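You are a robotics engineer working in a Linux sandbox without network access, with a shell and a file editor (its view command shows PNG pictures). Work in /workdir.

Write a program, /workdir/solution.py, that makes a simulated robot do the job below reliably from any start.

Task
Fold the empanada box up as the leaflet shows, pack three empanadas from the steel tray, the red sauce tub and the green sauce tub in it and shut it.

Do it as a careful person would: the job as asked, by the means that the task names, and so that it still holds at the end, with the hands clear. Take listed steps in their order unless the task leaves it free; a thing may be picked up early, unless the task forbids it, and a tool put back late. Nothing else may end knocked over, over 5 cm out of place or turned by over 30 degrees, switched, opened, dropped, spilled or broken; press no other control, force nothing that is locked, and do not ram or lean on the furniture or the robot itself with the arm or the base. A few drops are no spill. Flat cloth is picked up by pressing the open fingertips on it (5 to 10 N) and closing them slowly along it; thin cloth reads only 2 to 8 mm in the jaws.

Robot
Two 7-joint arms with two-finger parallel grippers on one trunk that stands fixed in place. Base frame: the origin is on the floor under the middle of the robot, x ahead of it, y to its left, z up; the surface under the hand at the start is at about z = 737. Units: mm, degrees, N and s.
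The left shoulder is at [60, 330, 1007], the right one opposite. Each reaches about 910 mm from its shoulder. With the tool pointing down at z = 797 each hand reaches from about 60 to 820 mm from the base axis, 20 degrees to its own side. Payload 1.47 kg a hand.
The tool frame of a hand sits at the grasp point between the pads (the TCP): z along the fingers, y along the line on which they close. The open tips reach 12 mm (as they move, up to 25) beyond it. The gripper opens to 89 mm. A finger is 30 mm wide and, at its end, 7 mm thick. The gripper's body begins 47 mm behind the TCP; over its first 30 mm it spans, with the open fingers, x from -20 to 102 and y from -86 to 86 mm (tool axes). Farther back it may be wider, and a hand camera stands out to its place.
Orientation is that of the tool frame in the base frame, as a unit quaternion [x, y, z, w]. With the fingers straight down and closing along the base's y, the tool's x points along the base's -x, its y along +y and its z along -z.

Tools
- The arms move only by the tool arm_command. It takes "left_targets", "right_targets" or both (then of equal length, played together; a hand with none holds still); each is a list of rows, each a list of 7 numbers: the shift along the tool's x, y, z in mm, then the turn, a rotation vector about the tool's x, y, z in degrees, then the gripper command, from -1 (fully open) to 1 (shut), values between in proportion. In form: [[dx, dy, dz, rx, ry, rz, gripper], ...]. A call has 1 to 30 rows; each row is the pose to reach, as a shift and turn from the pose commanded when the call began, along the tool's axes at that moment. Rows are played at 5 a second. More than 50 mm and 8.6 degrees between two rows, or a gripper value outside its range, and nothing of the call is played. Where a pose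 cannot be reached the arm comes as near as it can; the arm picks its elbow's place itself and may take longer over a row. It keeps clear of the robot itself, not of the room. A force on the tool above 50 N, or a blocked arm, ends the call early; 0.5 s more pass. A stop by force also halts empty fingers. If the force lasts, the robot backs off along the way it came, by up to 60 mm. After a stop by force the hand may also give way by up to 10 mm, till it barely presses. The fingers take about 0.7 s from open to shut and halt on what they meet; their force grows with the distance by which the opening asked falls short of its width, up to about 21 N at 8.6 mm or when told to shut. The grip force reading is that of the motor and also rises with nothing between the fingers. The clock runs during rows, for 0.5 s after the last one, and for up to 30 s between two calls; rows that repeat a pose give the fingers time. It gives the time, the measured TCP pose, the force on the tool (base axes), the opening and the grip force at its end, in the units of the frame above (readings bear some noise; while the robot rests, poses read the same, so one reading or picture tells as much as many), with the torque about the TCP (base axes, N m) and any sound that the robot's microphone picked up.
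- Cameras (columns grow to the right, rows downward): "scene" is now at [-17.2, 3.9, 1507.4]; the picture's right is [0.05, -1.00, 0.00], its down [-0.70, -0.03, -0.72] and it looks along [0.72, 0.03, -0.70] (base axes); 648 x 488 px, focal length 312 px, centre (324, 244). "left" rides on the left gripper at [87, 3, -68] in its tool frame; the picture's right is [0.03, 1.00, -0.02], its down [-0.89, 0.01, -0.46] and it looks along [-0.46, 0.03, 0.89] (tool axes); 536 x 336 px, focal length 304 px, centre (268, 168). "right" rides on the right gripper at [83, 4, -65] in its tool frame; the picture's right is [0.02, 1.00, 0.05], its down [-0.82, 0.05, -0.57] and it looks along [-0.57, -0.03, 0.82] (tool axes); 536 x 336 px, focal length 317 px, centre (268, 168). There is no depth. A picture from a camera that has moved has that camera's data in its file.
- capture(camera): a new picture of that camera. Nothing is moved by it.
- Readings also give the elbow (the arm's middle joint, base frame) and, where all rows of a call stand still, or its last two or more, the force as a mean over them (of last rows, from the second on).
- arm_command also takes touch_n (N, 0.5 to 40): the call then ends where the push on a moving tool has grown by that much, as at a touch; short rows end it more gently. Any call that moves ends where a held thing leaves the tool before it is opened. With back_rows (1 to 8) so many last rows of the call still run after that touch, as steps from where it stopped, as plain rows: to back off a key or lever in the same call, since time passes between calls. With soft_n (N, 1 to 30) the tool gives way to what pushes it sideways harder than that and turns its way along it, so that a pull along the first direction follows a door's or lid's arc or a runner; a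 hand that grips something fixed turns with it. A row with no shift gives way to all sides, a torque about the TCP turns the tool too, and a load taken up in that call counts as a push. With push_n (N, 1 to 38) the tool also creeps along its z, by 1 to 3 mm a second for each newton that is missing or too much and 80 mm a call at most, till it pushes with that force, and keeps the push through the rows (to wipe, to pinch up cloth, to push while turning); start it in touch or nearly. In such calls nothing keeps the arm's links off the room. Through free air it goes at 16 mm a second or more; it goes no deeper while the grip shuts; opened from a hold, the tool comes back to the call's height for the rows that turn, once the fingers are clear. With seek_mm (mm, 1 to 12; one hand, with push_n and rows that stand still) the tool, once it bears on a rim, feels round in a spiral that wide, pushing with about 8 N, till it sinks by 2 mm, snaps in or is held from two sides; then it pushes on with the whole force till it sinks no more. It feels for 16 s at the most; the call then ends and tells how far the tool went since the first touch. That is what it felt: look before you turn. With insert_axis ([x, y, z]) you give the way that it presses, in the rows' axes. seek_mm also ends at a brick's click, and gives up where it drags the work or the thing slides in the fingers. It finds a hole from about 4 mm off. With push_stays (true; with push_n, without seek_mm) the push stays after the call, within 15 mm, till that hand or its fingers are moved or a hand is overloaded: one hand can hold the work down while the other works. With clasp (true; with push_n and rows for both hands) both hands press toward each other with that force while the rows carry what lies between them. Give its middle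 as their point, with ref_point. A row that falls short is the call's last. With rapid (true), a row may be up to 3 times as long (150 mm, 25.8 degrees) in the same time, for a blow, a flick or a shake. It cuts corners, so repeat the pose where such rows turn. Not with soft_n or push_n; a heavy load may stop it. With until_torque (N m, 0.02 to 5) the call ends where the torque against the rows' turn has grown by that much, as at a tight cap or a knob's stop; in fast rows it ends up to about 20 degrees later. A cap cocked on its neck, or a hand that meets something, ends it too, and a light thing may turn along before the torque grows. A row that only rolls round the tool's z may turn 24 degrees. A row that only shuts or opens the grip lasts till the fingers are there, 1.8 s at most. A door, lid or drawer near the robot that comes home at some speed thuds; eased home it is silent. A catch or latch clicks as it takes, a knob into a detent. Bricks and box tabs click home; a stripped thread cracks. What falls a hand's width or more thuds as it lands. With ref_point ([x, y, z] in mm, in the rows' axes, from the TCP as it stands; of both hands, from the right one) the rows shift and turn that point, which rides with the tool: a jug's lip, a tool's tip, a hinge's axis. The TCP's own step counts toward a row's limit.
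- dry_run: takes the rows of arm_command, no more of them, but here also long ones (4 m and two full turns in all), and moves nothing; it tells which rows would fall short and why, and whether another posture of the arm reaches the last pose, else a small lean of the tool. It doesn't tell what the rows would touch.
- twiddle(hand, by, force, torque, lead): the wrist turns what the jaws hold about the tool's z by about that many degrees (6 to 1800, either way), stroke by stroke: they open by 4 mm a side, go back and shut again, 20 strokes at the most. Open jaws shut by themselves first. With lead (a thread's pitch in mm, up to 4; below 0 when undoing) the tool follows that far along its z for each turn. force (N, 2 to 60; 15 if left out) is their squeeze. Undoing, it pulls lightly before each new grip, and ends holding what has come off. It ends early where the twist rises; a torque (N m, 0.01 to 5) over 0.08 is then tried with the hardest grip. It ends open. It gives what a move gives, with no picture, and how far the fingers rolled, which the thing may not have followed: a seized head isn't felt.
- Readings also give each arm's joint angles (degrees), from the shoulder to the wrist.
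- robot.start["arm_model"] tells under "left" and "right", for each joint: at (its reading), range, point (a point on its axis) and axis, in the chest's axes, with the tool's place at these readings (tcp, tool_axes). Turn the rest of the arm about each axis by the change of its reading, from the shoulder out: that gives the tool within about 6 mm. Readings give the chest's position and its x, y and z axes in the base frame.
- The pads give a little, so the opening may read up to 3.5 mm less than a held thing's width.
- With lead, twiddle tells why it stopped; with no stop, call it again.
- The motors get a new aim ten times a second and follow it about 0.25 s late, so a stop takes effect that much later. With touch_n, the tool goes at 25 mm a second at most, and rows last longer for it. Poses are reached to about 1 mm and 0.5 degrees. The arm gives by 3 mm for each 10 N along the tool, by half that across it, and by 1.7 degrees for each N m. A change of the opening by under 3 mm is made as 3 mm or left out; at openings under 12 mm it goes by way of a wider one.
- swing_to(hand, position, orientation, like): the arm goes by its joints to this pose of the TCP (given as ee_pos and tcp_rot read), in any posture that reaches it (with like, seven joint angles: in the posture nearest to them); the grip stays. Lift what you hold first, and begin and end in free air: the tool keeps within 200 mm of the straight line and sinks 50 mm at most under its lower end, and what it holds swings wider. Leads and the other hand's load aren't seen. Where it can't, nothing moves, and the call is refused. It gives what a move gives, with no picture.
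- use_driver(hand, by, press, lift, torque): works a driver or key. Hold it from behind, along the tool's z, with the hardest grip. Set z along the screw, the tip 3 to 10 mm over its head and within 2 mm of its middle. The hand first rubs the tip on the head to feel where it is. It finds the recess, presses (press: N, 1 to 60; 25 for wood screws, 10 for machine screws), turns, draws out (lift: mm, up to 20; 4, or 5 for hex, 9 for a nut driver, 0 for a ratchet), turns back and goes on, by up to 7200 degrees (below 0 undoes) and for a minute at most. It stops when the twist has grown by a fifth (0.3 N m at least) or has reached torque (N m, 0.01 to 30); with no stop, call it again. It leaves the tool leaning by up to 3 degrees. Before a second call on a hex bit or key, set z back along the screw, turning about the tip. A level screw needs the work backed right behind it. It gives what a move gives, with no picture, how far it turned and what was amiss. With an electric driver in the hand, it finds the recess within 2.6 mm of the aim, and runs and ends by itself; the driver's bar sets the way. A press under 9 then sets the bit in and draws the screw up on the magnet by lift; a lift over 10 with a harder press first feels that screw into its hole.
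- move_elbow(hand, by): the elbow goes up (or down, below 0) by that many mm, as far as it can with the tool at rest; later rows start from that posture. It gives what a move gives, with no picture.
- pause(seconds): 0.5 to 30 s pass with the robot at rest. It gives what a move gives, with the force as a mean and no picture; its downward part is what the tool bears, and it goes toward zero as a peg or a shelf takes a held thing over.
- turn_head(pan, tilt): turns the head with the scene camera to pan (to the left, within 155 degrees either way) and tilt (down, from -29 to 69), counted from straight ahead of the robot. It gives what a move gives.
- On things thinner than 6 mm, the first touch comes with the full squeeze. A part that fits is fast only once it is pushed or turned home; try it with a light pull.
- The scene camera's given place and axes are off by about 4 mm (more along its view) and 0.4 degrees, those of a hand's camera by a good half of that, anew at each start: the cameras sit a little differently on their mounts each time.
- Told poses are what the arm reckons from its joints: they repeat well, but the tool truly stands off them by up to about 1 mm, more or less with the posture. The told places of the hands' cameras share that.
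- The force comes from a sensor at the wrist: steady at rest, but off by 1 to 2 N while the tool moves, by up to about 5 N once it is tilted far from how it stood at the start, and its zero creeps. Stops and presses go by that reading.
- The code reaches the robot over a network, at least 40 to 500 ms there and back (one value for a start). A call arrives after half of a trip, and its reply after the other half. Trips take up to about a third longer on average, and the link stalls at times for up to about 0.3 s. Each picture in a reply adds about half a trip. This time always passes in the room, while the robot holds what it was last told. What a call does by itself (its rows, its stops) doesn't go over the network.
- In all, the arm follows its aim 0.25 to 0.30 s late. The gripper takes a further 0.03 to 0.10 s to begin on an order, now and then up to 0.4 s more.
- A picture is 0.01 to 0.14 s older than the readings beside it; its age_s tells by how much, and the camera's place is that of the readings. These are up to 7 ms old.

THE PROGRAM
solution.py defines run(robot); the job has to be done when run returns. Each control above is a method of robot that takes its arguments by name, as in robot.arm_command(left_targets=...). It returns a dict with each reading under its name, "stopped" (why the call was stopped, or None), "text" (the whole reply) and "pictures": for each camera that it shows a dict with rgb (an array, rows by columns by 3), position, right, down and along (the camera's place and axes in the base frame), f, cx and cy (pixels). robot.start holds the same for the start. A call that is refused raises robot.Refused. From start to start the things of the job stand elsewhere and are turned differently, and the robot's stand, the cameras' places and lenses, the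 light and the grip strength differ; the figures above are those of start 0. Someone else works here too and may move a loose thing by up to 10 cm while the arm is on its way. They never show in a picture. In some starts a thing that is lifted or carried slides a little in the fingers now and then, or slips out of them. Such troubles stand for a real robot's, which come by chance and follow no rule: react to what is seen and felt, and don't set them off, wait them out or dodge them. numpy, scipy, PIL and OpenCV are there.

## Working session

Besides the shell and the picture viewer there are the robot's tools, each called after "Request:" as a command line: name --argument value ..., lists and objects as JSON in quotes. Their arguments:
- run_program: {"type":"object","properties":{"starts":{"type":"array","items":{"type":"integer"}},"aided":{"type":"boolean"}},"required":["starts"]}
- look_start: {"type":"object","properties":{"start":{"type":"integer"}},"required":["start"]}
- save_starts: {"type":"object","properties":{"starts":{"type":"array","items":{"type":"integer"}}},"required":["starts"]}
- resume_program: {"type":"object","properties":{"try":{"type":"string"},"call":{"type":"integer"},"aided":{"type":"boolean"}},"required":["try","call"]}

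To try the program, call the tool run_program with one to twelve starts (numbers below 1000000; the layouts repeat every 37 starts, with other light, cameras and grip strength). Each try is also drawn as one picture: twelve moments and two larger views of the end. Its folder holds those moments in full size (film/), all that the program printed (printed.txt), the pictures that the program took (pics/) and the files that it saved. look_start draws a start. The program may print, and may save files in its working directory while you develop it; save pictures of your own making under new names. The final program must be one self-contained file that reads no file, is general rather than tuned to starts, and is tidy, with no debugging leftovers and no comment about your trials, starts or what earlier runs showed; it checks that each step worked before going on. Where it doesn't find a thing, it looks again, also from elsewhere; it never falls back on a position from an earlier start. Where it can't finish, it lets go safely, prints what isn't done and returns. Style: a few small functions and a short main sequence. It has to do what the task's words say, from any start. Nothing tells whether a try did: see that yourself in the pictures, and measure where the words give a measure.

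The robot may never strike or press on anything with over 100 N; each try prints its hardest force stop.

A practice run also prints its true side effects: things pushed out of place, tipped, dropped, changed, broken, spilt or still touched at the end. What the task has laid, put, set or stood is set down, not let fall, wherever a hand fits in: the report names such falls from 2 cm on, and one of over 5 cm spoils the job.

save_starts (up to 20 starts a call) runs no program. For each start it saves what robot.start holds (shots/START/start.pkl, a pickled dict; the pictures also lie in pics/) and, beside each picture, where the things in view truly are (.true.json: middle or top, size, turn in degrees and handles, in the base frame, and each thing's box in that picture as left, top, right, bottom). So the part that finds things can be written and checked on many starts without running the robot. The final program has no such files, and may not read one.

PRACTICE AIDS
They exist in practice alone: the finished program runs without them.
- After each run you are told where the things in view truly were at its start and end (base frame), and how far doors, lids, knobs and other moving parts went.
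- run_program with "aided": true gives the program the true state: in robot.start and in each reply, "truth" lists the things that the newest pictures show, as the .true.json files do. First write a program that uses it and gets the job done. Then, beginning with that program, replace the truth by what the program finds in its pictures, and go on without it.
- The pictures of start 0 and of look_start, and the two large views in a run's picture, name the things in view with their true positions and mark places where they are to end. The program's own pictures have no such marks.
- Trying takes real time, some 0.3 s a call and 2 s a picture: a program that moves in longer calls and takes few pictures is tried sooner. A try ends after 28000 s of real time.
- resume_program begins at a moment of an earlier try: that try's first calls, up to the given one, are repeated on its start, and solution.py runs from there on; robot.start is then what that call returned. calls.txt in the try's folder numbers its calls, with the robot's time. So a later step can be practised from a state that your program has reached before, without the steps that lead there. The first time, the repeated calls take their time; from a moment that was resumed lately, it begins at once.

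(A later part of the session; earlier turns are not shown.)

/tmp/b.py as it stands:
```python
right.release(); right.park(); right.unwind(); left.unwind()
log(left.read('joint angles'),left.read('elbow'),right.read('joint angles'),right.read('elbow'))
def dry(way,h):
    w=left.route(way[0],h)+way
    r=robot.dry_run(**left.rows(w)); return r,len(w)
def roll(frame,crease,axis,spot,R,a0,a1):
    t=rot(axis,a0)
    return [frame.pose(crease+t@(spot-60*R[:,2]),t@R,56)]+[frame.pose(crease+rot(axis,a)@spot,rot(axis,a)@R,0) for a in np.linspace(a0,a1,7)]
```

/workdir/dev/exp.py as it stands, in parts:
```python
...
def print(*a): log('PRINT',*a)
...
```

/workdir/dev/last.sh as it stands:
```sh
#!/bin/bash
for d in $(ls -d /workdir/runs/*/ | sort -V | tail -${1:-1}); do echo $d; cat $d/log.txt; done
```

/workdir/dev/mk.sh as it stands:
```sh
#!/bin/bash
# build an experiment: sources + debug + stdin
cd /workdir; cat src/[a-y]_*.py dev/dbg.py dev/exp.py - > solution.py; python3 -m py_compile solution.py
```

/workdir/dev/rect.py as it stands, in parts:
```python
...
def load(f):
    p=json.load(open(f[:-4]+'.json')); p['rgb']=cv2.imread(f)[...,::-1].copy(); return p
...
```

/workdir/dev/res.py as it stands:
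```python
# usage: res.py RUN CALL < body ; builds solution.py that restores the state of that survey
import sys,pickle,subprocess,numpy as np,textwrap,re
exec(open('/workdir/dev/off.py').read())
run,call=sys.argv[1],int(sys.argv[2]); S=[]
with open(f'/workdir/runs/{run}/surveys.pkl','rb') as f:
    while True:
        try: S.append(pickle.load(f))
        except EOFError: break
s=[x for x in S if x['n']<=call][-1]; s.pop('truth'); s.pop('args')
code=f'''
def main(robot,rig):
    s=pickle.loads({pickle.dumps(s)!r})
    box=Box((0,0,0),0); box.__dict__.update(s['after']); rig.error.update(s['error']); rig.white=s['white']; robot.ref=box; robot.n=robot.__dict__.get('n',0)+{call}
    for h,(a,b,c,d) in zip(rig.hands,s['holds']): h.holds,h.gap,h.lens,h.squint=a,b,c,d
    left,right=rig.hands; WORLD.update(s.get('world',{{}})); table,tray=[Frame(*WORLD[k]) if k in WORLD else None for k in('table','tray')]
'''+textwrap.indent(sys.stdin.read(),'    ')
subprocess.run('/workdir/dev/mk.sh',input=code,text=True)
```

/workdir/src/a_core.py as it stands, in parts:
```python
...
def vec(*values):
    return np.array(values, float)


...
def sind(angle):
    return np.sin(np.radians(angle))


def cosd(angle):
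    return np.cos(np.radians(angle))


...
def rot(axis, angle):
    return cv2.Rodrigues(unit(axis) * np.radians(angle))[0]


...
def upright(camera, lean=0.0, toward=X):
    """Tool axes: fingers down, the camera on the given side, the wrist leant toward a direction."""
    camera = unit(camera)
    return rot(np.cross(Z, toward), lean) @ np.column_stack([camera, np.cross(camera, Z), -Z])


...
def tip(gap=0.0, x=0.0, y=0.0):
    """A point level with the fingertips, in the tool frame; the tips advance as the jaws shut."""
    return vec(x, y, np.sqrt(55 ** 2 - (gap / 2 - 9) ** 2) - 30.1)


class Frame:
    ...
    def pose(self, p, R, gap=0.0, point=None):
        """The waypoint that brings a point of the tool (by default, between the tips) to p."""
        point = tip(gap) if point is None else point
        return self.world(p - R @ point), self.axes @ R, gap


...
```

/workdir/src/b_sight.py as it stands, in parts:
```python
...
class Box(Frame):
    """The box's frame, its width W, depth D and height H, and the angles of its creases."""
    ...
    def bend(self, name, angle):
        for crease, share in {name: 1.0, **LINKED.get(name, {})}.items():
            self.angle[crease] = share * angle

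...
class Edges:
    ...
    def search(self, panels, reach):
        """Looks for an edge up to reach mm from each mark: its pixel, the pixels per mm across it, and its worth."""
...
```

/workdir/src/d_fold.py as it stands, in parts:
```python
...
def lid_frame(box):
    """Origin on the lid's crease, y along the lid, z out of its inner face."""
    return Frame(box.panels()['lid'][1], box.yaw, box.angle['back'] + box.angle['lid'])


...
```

Request:
resume_program --try "056_start0" --call 198 --aided false

```text
start 0: the program ran to its end; ended at 440 s after 12 calls; force stops 0; side effects: none; picture: runs/058_start0/film.png
truly, at the start (base frame, mm): empanada box middle [548.0, 227.0, 738.0], turned -10.0 degrees; empanada middle [579.0, -161.0, 755.0], turned -111.0 degrees; empanada box inside top [548.0, 228.0, 739.0], turned -10.0 degrees; empanada middle [715.0, -198.0, 755.0], turned -110.0 degrees; empanada middle [636.0, -212.0, 755.0], turned -120.0 degrees; sauce tub middle [495.0, -203.0, 755.0], turned -88.0 degrees; sauce tub middle [521.0, -99.0, 755.0], turned -156.0 degrees; empanada box left side middle [416.0, 249.0, 738.0], turned to 0.0 degrees (shut 90.0, open 0.0); empanada box left front ear middle [396.0, 128.0, 738.0], turned to -0.0 degrees (shut 90.0, open 0.0); empanada box front wall middle [527.0, 104.0, 738.0], turned to -0.0 degrees (shut 90.0, open 0.0); empanada box wall top middle [522.0, 74.0, 738.0], turned to -0.0 degrees (shut 90.0, open 0.0); empanada box inner wall middle [516.0, 45.0, 738.0], turned to -0.0 degrees (shut 90.0, open 0.0); steel tray middle [615.0, -180.0, 743.0], turned -104.0 degrees; empanada box left back ear middle [437.0, 370.0, 738.0], turned to 0.0 degrees (shut 90.0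, open 0.0); empanada box back wall middle [569.0, 349.0, 738.0], turned to -0.0 degrees (shut 90.0, open 0.0); empanada box right side middle [679.0, 204.0, 738.0], turned to 0.0 degrees (shut 90.0, open 0.0)
truly, at the end (base frame, mm): empanada box middle [447.0, 317.0, 738.0], turned 9.0 degrees; empanada middle [579.0, -161.0, 755.0], turned -111.0 degrees; empanada box inside top [447.0, 318.0, 739.0], turned 9.0 degrees; empanada middle [715.0, -198.0, 755.0], turned -110.0 degrees; empanada middle [636.0, -212.0, 755.0], turned -120.0 degrees; sauce tub middle [495.0, -203.0, 755.0], turned -88.0 degrees; sauce tub middle [521.0, -99.0, 755.0], turned -156.0 degrees; empanada box lid middle [407.0, 558.0, 738.0], turned to 0.0 degrees (shut 90.0, open 0.0); empanada box left back ear middle [357.0, 397.0, 766.0], turned to 89.0 degrees (shut 90.0, open 0.0); empanada box left lid wing middle [284.0, 542.0, 738.0], turned to 0.7 degrees (shut 90.0, open 0.0); empanada box lid flap middle [388.0, 673.0, 738.0], turned to 1.3 degrees (shut 90.0, open 0.0); empanada box right back ear middle [507.0, 422.0, 766.0], turned to 88.6 degrees (shut 90.0, open 0.0); empanada box back wall middle [427.0, 439.0, 738.0], turned to -0.0 degrees (shut 90.0, open 0.0); empanada box right lid wing middle [529.0, 583.0, 738.0], turned to 0.5 degrees (shut 90.0, open 0.0); empanada box left side middle [344.0, 300.0, 766.0], turned to 90.1 degrees (shut 90.0, open 0.0); empanada box right side middle [551.0, 334.0, 766.0], turned to 89.9 degrees (shut 90.0, open 0.0)
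truly, parts that move: empanada box left side turns from 90 (shut) to 0 (open) degrees: 0 at the start, 0 to 90.1 on the way, 90.1 at the end; empanada box left front ear turns from 90 (shut) to 0 (open) degrees: -0 at the start, -0 to -0 on the way, -0 at the end; empanada box front wall turns from 90 (shut) to 0 (open) degrees: -0 at the start, -0 to 89.6 on the way, 89.5 at the end; empanada box wall top turns from 90 (shut) to 0 (open) degrees: -0 at the start, -0 to 87.7 on the way, 87 at the end; empanada box inner wall turns from 90 (shut) to 0 (open) degrees: -0 at the start, -0 to 92.7 on the way, 92.2 at the end; empanada box left back ear turns from 90 (shut) to 0 (open) degrees: 0 at the start, 0 to 89 on the way, 89 at the end; empanada box back wall turns from 90 (shut) to 0 (open) degrees: -0 at the start, -0 to -0 on the way, -0 at the end; empanada box right side turns from 90 (shut) to 0 (open) degrees: 0 at the start, 0 to 89.9 on the way, 89.9 at the end
```

```bash
cd /workdir && dev/last.sh | cut -c1-1200
```

```text
/workdir/runs/058_start0/
[-138.    33.4  125.1  105.8  -26.8   94.4   25. ] [ -12.9  453.1 1268. ] [-99.3  72.4 133.5 100.6 -59.1 126.2  53.4] [  54.  -600.9 1129.9]
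10 {'stopped': None, 'text': 'left hand would fall short: row 2, 3 (row 2: the arm is stretched; short by 17.0 mm and 5.0 degrees; another posture of the arm reaches the last pose)', 'left hand would fall short': 'row 2, 3 (row 2: the arm is stretched; short by 17.0 mm and 5.0 degrees; another posture of the arm reaches the last pose)', 'pictures': {}}
10 {'stopped': None, 'text': 'every row is in reach', 'every row is in reach': '', 'pictures': {}}
pinches None
```

```bash
cd /workdir && (cat /tmp/b.py; cat <<'E'
import itertools
out={}
for x,y,yaw in itertools.product((345,400,460,530),(100,170,240,310),(-12,0,12)):
    b=Box((x,y,737),yaw); H=b.H; length=b.D+2*H-13
    def pusher(y,z,lean): return b.pose(vec(0,b.D/2+y,z),upright(X,lean,Y),0,tip(0,0,7))
    for lean in (45,):
        r,n=dry([pusher(length+25,length*sind(18),lean)]+[pusher((length-20)*cosd(a),(length-20)*sind(a),lean) for a in(30,45,60)]+[pusher(60,length-60,lean),pusher(20,2*H,lean),pusher(-3,H-8,lean)],737+150); out[x,y,yaw,'back',lean]=(r['text'],n)
    for pitch in (24,42):
        b.bend('back',pitch/1.5)
        for side,psi in ((1,0),(1,-25),(-1,0),(-1,25)):
            r,n=dry(roll(lid_frame(b),vec(side*(b.W/2-4),b.D-47,0),-side*Y,side*(H-8)*X,rot(Z,psi)@upright(X,90,Y),0,157),1037); out[x,y,yaw,'w%d/%d'%(side,psi),pitch]=(r['text'],n)
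        r,n=dry(roll(lid_frame(b),(b.D-7)*Y,X,(H-30)*Y,upright(X,90,Y),-20,96),1037); out[x,y,yaw,'flap',pitch]=(r['text'],n)
pickle.dump(out,open('dry.pkl','wb'))
E
) | python3 dev/res.py 056_start0 198
```

```text
(no output)
```

Request:
resume_program --try "056_start0" --call 198 --aided false

```text
start 0: the program ran to its end; ended at 506 s after 538 calls; force stops 0; side effects: none; picture: runs/059_start0/film.png
truly, at the start (base frame, mm): empanada box middle [548.0, 227.0, 738.0], turned -10.0 degrees; empanada middle [579.0, -161.0, 755.0], turned -111.0 degrees; empanada box inside top [548.0, 228.0, 739.0], turned -10.0 degrees; empanada middle [715.0, -198.0, 755.0], turned -110.0 degrees; empanada middle [636.0, -212.0, 755.0], turned -120.0 degrees; sauce tub middle [495.0, -203.0, 755.0], turned -88.0 degrees; sauce tub middle [521.0, -99.0, 755.0], turned -156.0 degrees; empanada box left side middle [416.0, 249.0, 738.0], turned to 0.0 degrees (shut 90.0, open 0.0); empanada box left front ear middle [396.0, 128.0, 738.0], turned to -0.0 degrees (shut 90.0, open 0.0); empanada box front wall middle [527.0, 104.0, 738.0], turned to -0.0 degrees (shut 90.0, open 0.0); empanada box wall top middle [522.0, 74.0, 738.0], turned to -0.0 degrees (shut 90.0, open 0.0); empanada box inner wall middle [516.0, 45.0, 738.0], turned to -0.0 degrees (shut 90.0, open 0.0); steel tray middle [615.0, -180.0, 743.0], turned -104.0 degrees; empanada box left back ear middle [437.0, 370.0, 738.0], turned to 0.0 degrees (shut 90.0, open 0.0); empanada box back wall middle [569.0, 349.0, 738.0], turned to -0.0 degrees (shut 90.0, open 0.0); empanada box right side middle [679.0, 204.0, 738.0], turned to 0.0 degrees (shut 90.0, open 0.0)
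truly, at the end (base frame, mm): empanada box middle [447.0, 317.0, 738.0], turned 9.0 degrees; empanada middle [579.0, -161.0, 755.0], turned -111.0 degrees; empanada box inside top [447.0, 318.0, 739.0], turned 9.0 degrees; empanada middle [715.0, -198.0, 755.0], turned -110.0 degrees; empanada middle [636.0, -212.0, 755.0], turned -120.0 degrees; sauce tub middle [495.0, -203.0, 755.0], turned -88.0 degrees; sauce tub middle [521.0, -99.0, 755.0], turned -156.0 degrees; empanada box lid middle [407.0, 558.0, 738.0], turned to 0.0 degrees (shut 90.0, open 0.0); empanada box left back ear middle [357.0, 397.0, 766.0], turned to 89.0 degrees (shut 90.0, open 0.0); empanada box left lid wing middle [284.0, 542.0, 738.0], turned to 0.7 degrees (shut 90.0, open 0.0); empanada box lid flap middle [388.0, 673.0, 738.0], turned to 1.3 degrees (shut 90.0, open 0.0); empanada box right back ear middle [507.0, 422.0, 766.0], turned to 88.6 degrees (shut 90.0, open 0.0); empanada box back wall middle [427.0, 439.0, 738.0], turned to -0.0 degrees (shut 90.0, open 0.0); empanada box right lid wing middle [529.0, 583.0, 738.0], turned to 0.5 degrees (shut 90.0, open 0.0); empanada box left side middle [344.0, 300.0, 766.0], turned to 90.1 degrees (shut 90.0, open 0.0); empanada box right side middle [551.0, 334.0, 766.0], turned to 89.9 degrees (shut 90.0, open 0.0)
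truly, parts that move: empanada box left side turns from 90 (shut) to 0 (open) degrees: 0 at the start, 0 to 90.1 on the way, 90.1 at the end; empanada box left front ear turns from 90 (shut) to 0 (open) degrees: -0 at the start, -0 to -0 on the way, -0 at the end; empanada box front wall turns from 90 (shut) to 0 (open) degrees: -0 at the start, -0 to 89.6 on the way, 89.5 at the end; empanada box wall top turns from 90 (shut) to 0 (open) degrees: -0 at the start, -0 to 87.7 on the way, 87 at the end; empanada box inner wall turns from 90 (shut) to 0 (open) degrees: -0 at the start, -0 to 92.7 on the way, 92.2 at the end; empanada box left back ear turns from 90 (shut) to 0 (open) degrees: 0 at the start, 0 to 89 on the way, 89 at the end; empanada box back wall turns from 90 (shut) to 0 (open) degrees: -0 at the start, -0 to -0 on the way, -0 at the end; empanada box right side turns from 90 (shut) to 0 (open) degrees: 0 at the start, 0 to 89.9 on the way, 89.9 at the end
```

```bash
cd /workdir && cat > dev/dry.py <<'E'
import pickle,re,glob,collections
o=pickle.load(open(sorted(glob.glob('/workdir/runs/*/dry.pkl'))[-1],'rb'))
xs,ys,yaws=[sorted({k[i] for k in o}) for i in range(3)]; ops=list(dict.fromkeys(k[3:] for k in o)); why=collections.Counter()
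def c(t):
    t,n=t
    if 'every' in t: return '.'
    w=re.search(r'row \d+: ([^;]*);',t); w=w[1] if w else t; why[w]+=1
    return 'S' if 'stretch' in w else 'J' if 'joint' in w else 'C'
print('x\\y',ys,'yaw',yaws)
for op in ops:
    print('%-8s %3d'%op,' | '.join('%d: '%x+' '.join(''.join(c(o[(x,y,a)+op]) for a in yaws) for y in ys) for x in xs))
print(why)
E
python3 dev/dry.py
```

```text
x\y [100, 170, 240, 310] yaw [-12, 0, 12]
back      45 345: ..C ... ... S.. | 400: ... ... ... S.. | 460: ... ... S.. S.. | 530: ... S.. S.. SS.
w1/0      24 345: ... ... S.. SS. | 400: ... S.. S.. SS. | 460: S.. S.. SS. SSS | 530: SS. SS. SSS SSS
w1/-25    24 345: S.. SS. SSS SSS | 400: SS. SS. SSS SSS | 460: SS. SSS SSS SSS | 530: SSS SSS SSS SSS
w-1/0     24 345: ..C ... ... ... | 400: ... ... ... ... | 460: ... ... ... S.. | 530: ... ... ... S..
w-1/25    24 345: .JJ ..J ..J ... | 400: .JJ ..J ..J ... | 460: ..J ..J ... S.. | 530: ..J ... S.. S..
flap      24 345: ... ... S.. SS. | 400: ... S.. S.. SS. | 460: ... S.. SS. SSS | 530: S.. SS. SS. SSS
w1/0      42 345: ... ... ... S.. | 400: ... ... S.. SS. | 460: ... S.. S.. SS. | 530: S.. SS. SS. SSS
w1/-25    42 345: S.. S.. SS. SSS | 400: S.. SS. SSS SSS | 460: SS. SSS SSS SSS | 530: SSS SSS SSS SSS
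w-1/0     42 345: ..C ..J ... ... | 400: ..J ... ... ... | 460: ... ... ... ... | 530: ... ... ... ...
w-1/25    42 345: .CC .JJ .JJ ..J | 400: .JJ .JJ ..J ..J | 460: .CJ ..J ..J ... | 530: ..C ..C ... ...
flap      42 345: ... ... ... S.. | 400: ... ... S.. S.. | 460: ... ... S.. SS. | 530: S.. S.. SS. SS.
Counter({'the arm is stretched': 167, 'joint 1, 2 at its end (1 is at the shoulder)': 27, "the arm would meet the robot's body": 8})
```

```bash
cd /workdir && wc -l src/*.py dev/*.py dev/*.sh && cat src/a_core.py
```

```text
  292 src/a_core.py
  213 src/b_sight.py
  202 src/c_find.py
  297 src/d_fold.py
  178 src/e_pack.py
   52 dev/dbg.py
   12 dev/dry.py
   16 dev/ed.py
   50 dev/exp.py
   12 dev/full.py
   90 dev/lib0.py
   12 dev/mont.py
   36 dev/off.py
   20 dev/ortho.py
   18 dev/rect.py
   17 dev/res.py
   22 dev/t_find.py
   12 dev/t_leaf.py
   20 dev/t_shape.py
   19 dev/t_swing.py
   25 dev/trays.py
    2 dev/last.sh
    3 dev/mk.sh
    3 dev/pics.sh
 1623 total
"""Folds the empanada box, packs it and shuts it.

Box frame: origin on the table under the middle of the base, x toward the far side wall,
y toward the lid, z up. Units: mm, degrees, N.
"""
import re
from contextlib import contextmanager, suppress

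import cv2
import numpy as np
from scipy.spatial.transform import Rotation

X, Y, Z = np.eye(3)
OPEN = 89.0          # widest gap of the jaws
HALF_FINGER = 15.0   # half the width of a finger
CARD = 2.2           # thickness of the card
SHOULDER = {'left': np.array([60., 330., 1007.]), 'right': np.array([60., -330., 1007.])}
SIDES = {-1: 'near', 1: 'far'}
TABLE = 737.0        # rough height of the table, until it has been touched
PLATFORM = 160.0     # how far the robot's own platform reaches ahead
TUB_HEIGHT = 30.0
FOOD = ('empanada', 'empanada', 'empanada', 'red tub', 'green tub')
TRAY_CORNERS = np.array([(-1, -1, 0), (1, -1, 0), (1, 1, 0), (-1, 1, 0)]) * (152., 94., 0.)
SET = 0.59           # share of a bend that a crease keeps
LINKED = {'front': dict(top=1, inner=1), 'back': dict(lid=0.5)}   # creases that bend along with another
PLACE = dict(x=15, y=15, yaw=4)
SIZE = dict(W=15, D=15, H=4)


class Failed(Exception):
    """A step could not be done."""


# ---------------------------------------------------------------- geometry

def vec(*values):
    return np.array(values, float)


def unit(v):
    return v / np.linalg.norm(v)


def sind(angle):
    return np.sin(np.radians(angle))


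def cosd(angle):
    return np.cos(np.radians(angle))


def wrap(angle):
    return (angle + 180) % 360 - 180


def heading(v):
    return np.degrees(np.arctan2(v[1], v[0]))


def rot(axis, angle):
    return cv2.Rodrigues(unit(axis) * np.radians(angle))[0]


def rotvec(R):
    return Rotation.from_matrix(R).as_rotvec(degrees=True)


def upright(camera, lean=0.0, toward=X):
    """Tool axes: fingers down, the camera on the given side, the wrist leant toward a direction."""
    camera = unit(camera)
    return rot(np.cross(Z, toward), lean) @ np.column_stack([camera, np.cross(camera, Z), -Z])


def yaw_and_tilt(R):
    """Splits tool axes into the camera's heading and the turn that leans the tool from upright."""
    axis = np.cross(-Z, R[:, 2])
    size = np.linalg.norm(axis)
    tilt = axis / max(size, 1e-9) * np.arctan2(size, -R[2, 2])
    return heading(Rotation.from_rotvec(-tilt).apply(R[:, 0])), tilt


def tip(gap=0.0, x=0.0, y=0.0):
    """A point level with the fingertips, in the tool frame; the tips advance as the jaws shut."""
    return vec(x, y, np.sqrt(55 ** 2 - (gap / 2 - 9) ** 2) - 30.1)


class Frame:
    """An origin and axes in the robot's base frame."""

    def __init__(self, origin, yaw, pitch=0.0):
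        self.origin, self.yaw, self.pitch = np.array(origin, float), yaw, pitch

    @property
    def axes(self):
        return rot(Z, self.yaw) @ rot(X, self.pitch)

    def pitched(self, angle, y):
        """This frame tipped about the line across it at y."""
        return Frame(self.world(y * Y - rot(X, angle) @ Y * y), self.yaw, self.pitch + angle)

    def world(self, p):
        return self.origin + np.asarray(p) @ self.axes.T

    def local(self, p):
        return (np.asarray(p) - self.origin) @ self.axes

    def pose(self, p, R, gap=0.0, point=None):
        """The waypoint that brings a point of the tool (by default, between the tips) to p."""
        point = tip(gap) if point is None else point
        return self.world(p - R @ point), self.axes @ R, gap


# ---------------------------------------------------------------- arms

class Hand:
    """One arm, moved through waypoints (position, axes, gap) in the base frame."""

    def __init__(self, robot, side):
        self.robot, self.side, self.reply = robot, side, robot.start
        self.p, self.R = self.measured()
        self.gap, self.holds, self.pushed, self.clicks = min(self.opening(), OPEN), None, False, 0
        camera = robot.start['pictures'][side]
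        self.lens = self.R.T @ (camera['position'] - self.p)
        self.squint = np.degrees(np.arccos(self.R[:, 2] @ camera['along']))

    def read(self, name):
        return np.array(self.reply[f'{self.side}_{name}'], float)

    def measured(self):
        return self.read('ee_pos'), Rotation.from_quat(self.read('tcp_rot')).as_matrix()

    def opening(self):
        return float(self.read('finger_gap'))

    def steps(self, waypoints, step, turn):
        p0, R0, gap0 = self.p, self.R, self.gap
        for p, R, gap in waypoints:
            swing = rotvec(R0.T @ R)
            count = int(np.ceil(max(1e-6, np.linalg.norm(p - p0) / step, np.linalg.norm(swing) / turn)))
            for t in np.arange(1, count + 1) / count:
                yield (p0 + t * (p - p0), R0 @ Rotation.from_rotvec(t * swing, degrees=True).as_matrix(),
                       gap0 + t * (gap - gap0))
            p0, R0, gap0 = p, R, gap

    def rows(self, waypoints):
        return {f'{self.side}_targets': [
            [*(self.R.T @ (p - self.p)).tolist(), *rotvec(self.R.T @ R).tolist(),
             float(np.clip(1 - 2 * gap / OPEN, -1, 1))] for p, R, gap in waypoints]}

    def arrive(self, reply, waypoint, pushed):
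        """Notes where a call has left the hand; returns why it is not at the waypoint, or None."""
        self.reply = reply
        self.clicks += (reply.get('heard') or '').count('click')
        self.p, self.R, self.gap = waypoint
        p, R = self.measured()
        why = reply['stopped']
        sprung, self.pushed = pushed or self.pushed, pushed
        if not sprung and (np.linalg.norm(p - self.p) > 15 or np.linalg.norm(rotvec(R.T @ self.R)) > 6):
            why = why or 'it fell short'
        if why or sprung:
            self.p, self.R = p, R
        return why

    def move(self, *waypoints, step=40.0, turn=8.0, **options):
        """Plays the waypoints; with touch_n, tells whether a touch ended the move."""
        todo = list(self.steps(waypoints, step, turn))
        while todo:
            part = todo[:20]
            why = self.arrive(self.robot.arm_command(**self.rows(part), **options), part[-1], 'push_n' in options)
            if not why:
                todo = todo[20:]
            elif 'left the tool' in why and not self.holds:
                row = re.search(r'row (\d+)', why)
                todo = todo[max(1, int(row[1]) - 1) if row else 19:]
            elif 'touch_n' in options and 'as much as was asked' in why:
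                return True
            else:
                raise Failed(f'the {self.side} hand could not go on: {why}')
        return False

    def shift(self, by, gap=None, **options):
        return self.move((self.p + by, self.R, self.gap if gap is None else gap), **options)

    def dwell(self):
        """Holds still while a bent crease sets."""
        self.reply = self.robot.pause(seconds=7)

    def pinch(self, panel, thickest=4.0):
        """Shuts the jaws on a panel and makes sure that it is between them."""
        self.shift(0, 0)
        if not 0.3 < self.opening() < thickest:
            raise Failed(f'the {self.side} hand did not get hold of the {panel}')
        self.holds = panel

    def release(self, by=30.0, back=70.0):
        """Opens the jaws and draws the fingers straight back."""
        self.holds = None
        self.shift(0, min(self.opening() + by, OPEN))
        self.shift(-back * self.R[:, 2], step=14)

    def wrist_roll(self, p, R):
        """How far the wrist is from the middle of its range at this pose."""
        return wrap(yaw_and_tilt(R)[0] - heading(p - 247 * R[:, 2] - SHOULDER[self.side]))

    def route(self, waypoint, height):
        """The way up to the height and over the waypoint, rolling in the direction that the wrist allows."""
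        p, R, gap = waypoint
        ends = []
        for q, axes in ((self.p, self.R), (p, R)):
            (yaw, tilt), roll = yaw_and_tilt(axes), self.wrist_roll(q, axes)
            ends.append(np.r_[q[:2], max(q[2], height), wrap(yaw - roll) + roll, tilt])
        route = [(e[:3], Rotation.from_rotvec(e[4:]).as_matrix() @ upright(rot(Z, e[3]) @ X), gap)
                 for e in np.linspace(*ends, 2 + int(abs(ends[1][3] - ends[0][3]) // 64))]
        return [(*route[0][:2], self.gap), *route[1:]]

    def travel(self, waypoint, height):
        self.move(*self.route(waypoint, height))
        self.p, self.R = self.measured()
        self.move(waypoint, step=30)

    def hover(self, point, distance, turn=0.0):
        """Brings the camera straight above a point, with the jaws open and out of its way."""
        side = rot(Z, heading(point - SHOULDER[self.side]) + turn) @ X
        R = upright(side, self.squint - 6, -side)
        p = point + distance * Z - R @ self.lens
        self.travel((p, R, OPEN), min(p[2], TABLE + 190))

    def park(self):
        """Goes aside, out of the head camera's view of the table."""
        p = SHOULDER[self.side] * vec(1, 1.8, 1) + vec(260, 0, 110)
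        self.travel((p, upright(X), OPEN), TABLE + 190)

    def unwind(self):
        """Takes a posture in which all joints are far from their stops."""
        aside = 35 * np.sign(SHOULDER[self.side][1])
        p, R = SHOULDER[self.side] + rot(Z, aside) @ vec(400, 0, 110), upright(rot(Z, aside) @ X)
        self.reply = self.robot.swing_to(hand=self.side, position=p.tolist(), like=[-100 - aside, 38, 130, 110, -27, 92, 30],
                                         orientation=Rotation.from_matrix(R).as_quat().tolist())
        self.p, self.R = self.measured()

    def touch_down(self, depth, force=3.0):
        """Sinks until it touches something."""
        if not self.shift(-depth * Z, step=2.5, touch_n=force):
            raise Failed(f'the {self.side} hand felt nothing under it')

    def press(self, force, slide=0):
        """Pushes straight down with this force, which stays on while the other hand works."""
        way = [(self.p + slide * t, self.R, self.gap) for t in np.arange(1, 9) / 8]
        self.move(*way, push_n=force, push_stays=True, insert_axis=(-self.R[2]).tolist())


class Rig:
    """The two hands and the three cameras, with what has been learned about the cameras."""

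    def __init__(self, robot):
        self.robot = robot
        self.hands = self.left, self.right = Hand(robot, 'left'), Hand(robot, 'right')
        self.error = {name: np.zeros(6) for name in ('scene', 'left', 'right')}
        self.white = {}

    def view(self, name):
        picture = self.robot.capture(camera=name)['pictures'][name]
        return View(picture, name, self.error[name], {hand.side: hand.reply for hand in self.hands})

    def slide(self, left_way, right_way, force):
        """Plays two lists of closely spaced waypoints side by side, both hands pressing down."""
        for k in range(0, len(left_way), 20):
            ways = left_way[k:k + 20], right_way[k:k + 20]
            reply = self.robot.arm_command(**self.left.rows(ways[0]), **self.right.rows(ways[1]),
                                           push_n=force, insert_axis=(-self.left.R[2]).tolist())
            if any([hand.arrive(reply, way[-1], True) for hand, way in zip(self.hands, ways)]):
                return

    @contextmanager
    def attempt(self):
        """Frees the hands if the step within goes wrong, so that it can be tried again."""
        try:
            yield
        except Failed as trouble:
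            print(f'Trying again: {trouble}.')
            self.let_go()

    def let_go(self):
        """Frees both hands; food that is still held is set down first."""
        for hand in (self.right, self.left):
            with suppress(Failed, self.robot.Refused):
                if hand.holds in FOOD and hand.opening() > hand.gap + 0.8:
                    hand.touch_down(hand.p[2] - TABLE, 2)
            with suppress(Failed, self.robot.Refused):
                hand.release(10)
```

```bash
cd /workdir && cat src/b_sight.py
```

```text
# ---------------------------------------------------------------- pictures

class View:
    """A picture, its camera, and balls that cover the arms as they stood when it was taken."""

    def __init__(self, picture, name, error, readings):
        self.name, self.error, self.rgb = name, error, picture['rgb'].astype(np.float32)
        self.lab = cv2.GaussianBlur(cv2.cvtColor(self.rgb / 255, cv2.COLOR_RGB2Lab), (0, 0), 0.7)
        self.told = np.array(picture['position']), np.column_stack([picture[k] for k in ('right', 'down', 'along')])
        self.f, self.centre = picture['f'], vec(picture['cx'], picture['cy'])
        self.arms = np.vstack([arm_balls(readings[side], side, side != name) for side in SHOULDER])

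    def camera(self):
        """Place and axes, corrected for the way the camera sits on its mount."""
        place, axes = self.told
        return place + axes @ self.error[:3], axes @ Rotation.from_rotvec(self.error[3:], degrees=True).as_matrix()

    def project(self, points):
        place, axes = self.camera()
        seen = (points - place) @ axes
        return self.centre + self.f * seen[..., :2] / np.maximum(seen[..., 2:], 1)

    def locate(self, pixels, z):
        """The points at height z that these pixels show."""
        place, axes = self.camera()
        rays = np.insert((pixels - self.centre) / self.f, 2, 1, axis=-1) @ axes.T
        return place + rays * (z - place[2]) / rays[..., 2:]

    def shows(self, points):
        """Which points are in the picture and not behind an arm."""
        place = self.camera()[0]
        rays, balls = points - place, self.arms[:, :3] - place
        share = np.clip(rays @ balls.T / (rays ** 2).sum(1)[:, None], 0, 1)
        clear = np.linalg.norm(share[..., None] * rays[:, None] - balls, axis=2) > self.arms[:, 3]
        return clear.all(1) & (abs(self.project(points) - self.centre) < self.centre - 4).all(1)


def arm_balls(reply, side, whole):
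    """Rows of centre and radius that cover the fingers of an arm, or all of it."""
    p, R = np.array(reply[side + '_ee_pos']), Rotation.from_quat(reply[side + '_tcp_rot']).as_matrix()
    gap, elbow = reply[side + '_finger_gap'], reply[side + '_elbow']
    links = [(np.r_[p + R @ (tip(gap, x, y * (gap / 2 + 4)) - 5 * Z), 11],
              np.r_[p + R @ (tip(gap, x, y * (gap / 2 + 12)) - 55 * Z), 22]) for x in (-9, 9) for y in (-1, 1)]
    if whole:
        body, wrist = p - 90 * R[:, 2], p - 300 * R[:, 2]
        links += [(np.r_[body - 50 * R[:, 1], 48], np.r_[body + 50 * R[:, 1], 48]),
                  (np.r_[body, 30], np.r_[p + R @ vec(90, 0, -70), 35]), (np.r_[body, 55], np.r_[wrist, 70]),
                  (np.r_[wrist, 95], np.r_[elbow, 95]), (np.r_[elbow, 90], np.r_[SHOULDER[side], 90])]
    return np.vstack([np.linspace(*link, 7) for link in links])


def pick(image, pixels):
    """The picture's values at a grid of places."""
    return cv2.remap(image, (pixels - 0.5).astype(np.float32), None, cv2.INTER_LINEAR, borderMode=cv2.BORDER_REPLICATE)


# ---------------------------------------------------------------- the box as the cameras see it

class Box(Frame):
    """The box's frame, its width W, depth D and height H, and the angles of its creases."""

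    def __init__(self, origin, yaw, scale=1.0):
        super().__init__(origin, yaw)
        self.W, self.D, self.H = scale * vec(212, 190, 54)
        self.angle = {name: 0.0 for name, *_ in self.cut()}

    def cut(self):
        """Each panel: its name, its parent, its crease on the parent (middle, turn), corners and free edges."""
        w, d, e, H = self.W / 2, self.D / 2, self.D / 2 - CARD, self.H
        lid, low = self.D - 7, H - 6

        def plain(half, length, taper=0):
            return [(-half, 0), (half, 0), (half - taper, length), (taper - half, length)]

        def ear(way, length):
            return [(way * x, y) for x, y in ((1, 0), (H - 1, 0), (H - 1, length - 20), (H - 12, length), (1, length))]

        panels = [('front', 'base', (0, -d), 180, plain(w, H + 1.5), ()),
                  ('top', 'front', (0, H + 1.5), 0, plain(w - 2, 5), ()),
                  ('inner', 'top', (0, 5), 0, plain(w - 2, H - 1.4, 4), (1, 2, 3)),
                  ('back', 'base', (0, d), 0, plain(w, H), ()),
                  ('lid', 'back', (0, H), 0, plain(w - 4, lid), ()),
                  ('flap', 'lid', (0, lid), 0, plain(w - 8.5, low, 10), (1, 2, 3))]
        wing = ((4, 0), (lid - 3, 0), (lid - 22, low), (0.32 * lid, low), (0.17 * lid, 0.75 * low),
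                (0.06 * lid, 0.38 * low))
        for s, name in SIDES.items():
            panels += [(f'{name} side', 'base', (s * w, 0), -90 * s, plain(e, H), (2,)),
                       (f'{name} front ear', f'{name} side', (s * e, 0), -90 * s, ear(-s, 0.57 * w), (1, 2, 3)),
                       (f'{name} back ear', f'{name} side', (-s * e, 0), 90 * s, ear(s, min(H + 6, 60)), (1, 2, 3)),
                       (f'{name} wing', 'lid', (s * (w - 4), 0), -90 * s, [(-s * x, y) for x, y in wing], (1, 2, 3, 4))]
        return panels

    def panels(self):
        """Each panel's axes, origin, corners and free edges, in the base frame."""
        base = vec((-1, -1, 0), (1, -1, 0), (1, 1, 0), (-1, 1, 0)) * vec(self.W, self.D, 0) / 2
        placed = {'base': (self.axes, self.world(CARD / 2 * Z), self.world(base + CARD / 2 * Z), ())}
        for name, parent, at, turn, corners, free in self.cut():
            axes, origin = placed[parent][:2]
            axes, origin = axes @ rot(Z, turn) @ rot(X, self.angle[name]), origin + axes[:, :2] @ at
            placed[name] = axes, origin, origin + np.array(corners) @ axes[:, :2].T, free
        return placed

    def bend(self, name, angle):
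        for crease, share in {name: 1.0, **LINKED.get(name, {})}.items():
            self.angle[crease] = share * angle

    def nudge(self, name, by):
        if name in self.angle:
            self.angle[name] += by
        elif name in ('x', 'y', 'z'):
            self.origin['xyz'.index(name)] += by
        else:
            setattr(self, name, getattr(self, name) + by)


class Edges:
    """Marks along those creases and cut edges of the box that a picture shows."""

    def __init__(self, box, view):
        self.view, panels, eye = view, box.panels(), view.camera()[0]
        marks, first = [], 0
        for name, (axes, origin, corners, free) in panels.items():
            lift = axes[:, 2] * np.sign((eye - origin) @ axes[:, 2]) * CARD / 2
            flat = abs(box.angle.get(name, 0)) < 35
            hidden = name == 'base' or flat and name in ('top', 'inner')
            for k in free if hidden else (0, *free):
                j = (k + 1) % len(corners)
                count = max(1, int(np.linalg.norm(corners[j] - corners[k]) / 10))
                marks += [(name, first + k, first + j, (n + 0.5) / count, lift, k == 0 and flat) for n in range(count)]
            first += len(corners)
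        self.name, self.start, self.end, self.share, self.lift, self.groove = map(np.array, zip(*marks))
        points = self.points(panels)
        self.seen = view.shows(points)
        for axes, origin, corners, _ in panels.values():
            rays = points - eye
            share = (origin - eye) @ axes[:, 2] / (rays @ axes[:, 2] + 1e-9)
            turns = np.cross(np.roll(corners, -1, 0) - corners, (eye + share[:, None] * rays)[:, None] - corners)
            inside = abs(np.sign(turns @ axes[:, 2]).sum(1)) == len(corners)
            self.seen &= ~(inside & (share > 0) & ((1 - share) * np.linalg.norm(rays, axis=1) > 3))

    def points(self, panels, ahead=0.0):
        corners = np.vstack([panel[2] for panel in panels.values()])
        return corners[self.start] + (self.share + ahead)[:, None] * (corners[self.end] - corners[self.start]) + self.lift

    def search(self, panels, reach):
        """Looks for an edge up to reach mm from each mark: its pixel, the pixels per mm across it, and its worth."""
        view, points = self.view, self.points(panels)
        at = view.project(points)
        along = view.project(self.points(panels, 0.01)) - at
        along /= np.linalg.norm(along, axis=1, keepdims=True) + 1e-9
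        scale = view.f / np.linalg.norm(points - view.camera()[0], axis=1, keepdims=True)
        across, spread = along[:, ::-1] * (1, -1), np.linspace(-1, 1, 41)
        grid = at[:, None] + ((reach * scale + 1) * spread)[..., None] * across[:, None]

        def profile(aside):
            return np.mean([pick(view.lab, grid + (aside * across + k * scale * along)[:, None])
                            for k in (-4, -2, 0, 2, 4)], 0)

        step = np.linalg.norm((profile(1) - profile(-1)) * (1, 2, 2), axis=2)
        groove = (profile(1 + 3 * scale) + profile(-1 - 3 * scale) - 2 * profile(0))[..., 0]
        strength = np.where(self.groove[:, None], 2 * groove, step)
        peak = (strength >= np.roll(strength, 1, 1)) & (strength >= np.roll(strength, -1, 1)) & (abs(spread) < 1)
        clear = np.maximum(strength - 2, 0) * peak
        best = np.argmax(clear / (clear + 6) * np.exp(-spread ** 2), 1)
        rows = np.arange(len(at))
        return grid[rows, best], across / (0.5 + scale), np.minimum(clear[rows, best] / 4, 1) * self.seen


def fit(box, views, leeway, reaches=(12, 8, 5, 3, 2, 2), mounts=()):
    """Moves the model onto the edges in the pictures; returns the share of marks that found one.

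    leeway names the box's values that may change, with their doubt; mounts lists camera errors to solve for too.
    """
    doubt = np.r_[list(leeway.values()), [3, 3, 3, 0.3, 0.3, 0.3] * len(mounts)]
    total = np.zeros(len(doubt))

    def change(by):
        for name, amount in zip(leeway, by * doubt):
            box.nudge(name, amount)
        for error, amount in zip(mounts, (by * doubt)[len(leeway):].reshape(-1, 6)):
            error += amount

    for reach in reaches:
        edges = [Edges(box, view) for view in views]
        found, across, worth = map(np.concatenate, zip(*[e.search(box.panels(), reach) for e in edges]))

        def misfit(by):
            change(by)
            panels = box.panels()
            at = np.vstack([e.view.project(e.points(panels)) for e in edges])
            change(-by)
            return ((at - found) * across).sum(1)

        step = np.zeros(len(doubt))
        miss = misfit(step)
        slopes = np.column_stack([(misfit(by) - miss) / 0.01 for by in 0.01 * np.eye(len(doubt))])
        for tolerance in np.linspace(1, 0.25, 6) * reach:
            weighted = slopes.T * 0.3 * worth / (1 + ((miss + slopes @ step) / tolerance) ** 2)
            step = -np.linalg.solve(weighted @ slopes + np.eye(len(doubt)), weighted @ miss + total)
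        change(step)
        total += step
    return (worth * (abs(miss) < 1.5)).sum() / max(1, sum(e.seen.sum() for e in edges))


def swing(box, views, name):
    """Sets a crease to the angle at which the pictures show most of the box's edges."""
    def score(angle):
        box.bend(name, angle)
        return sum((e.search(box.panels(), 3)[2] - 0.6 * e.seen).sum() for e in [Edges(box, view) for view in views])

    box.bend(name, max(np.arange(-40., 121, 4), key=score))
```

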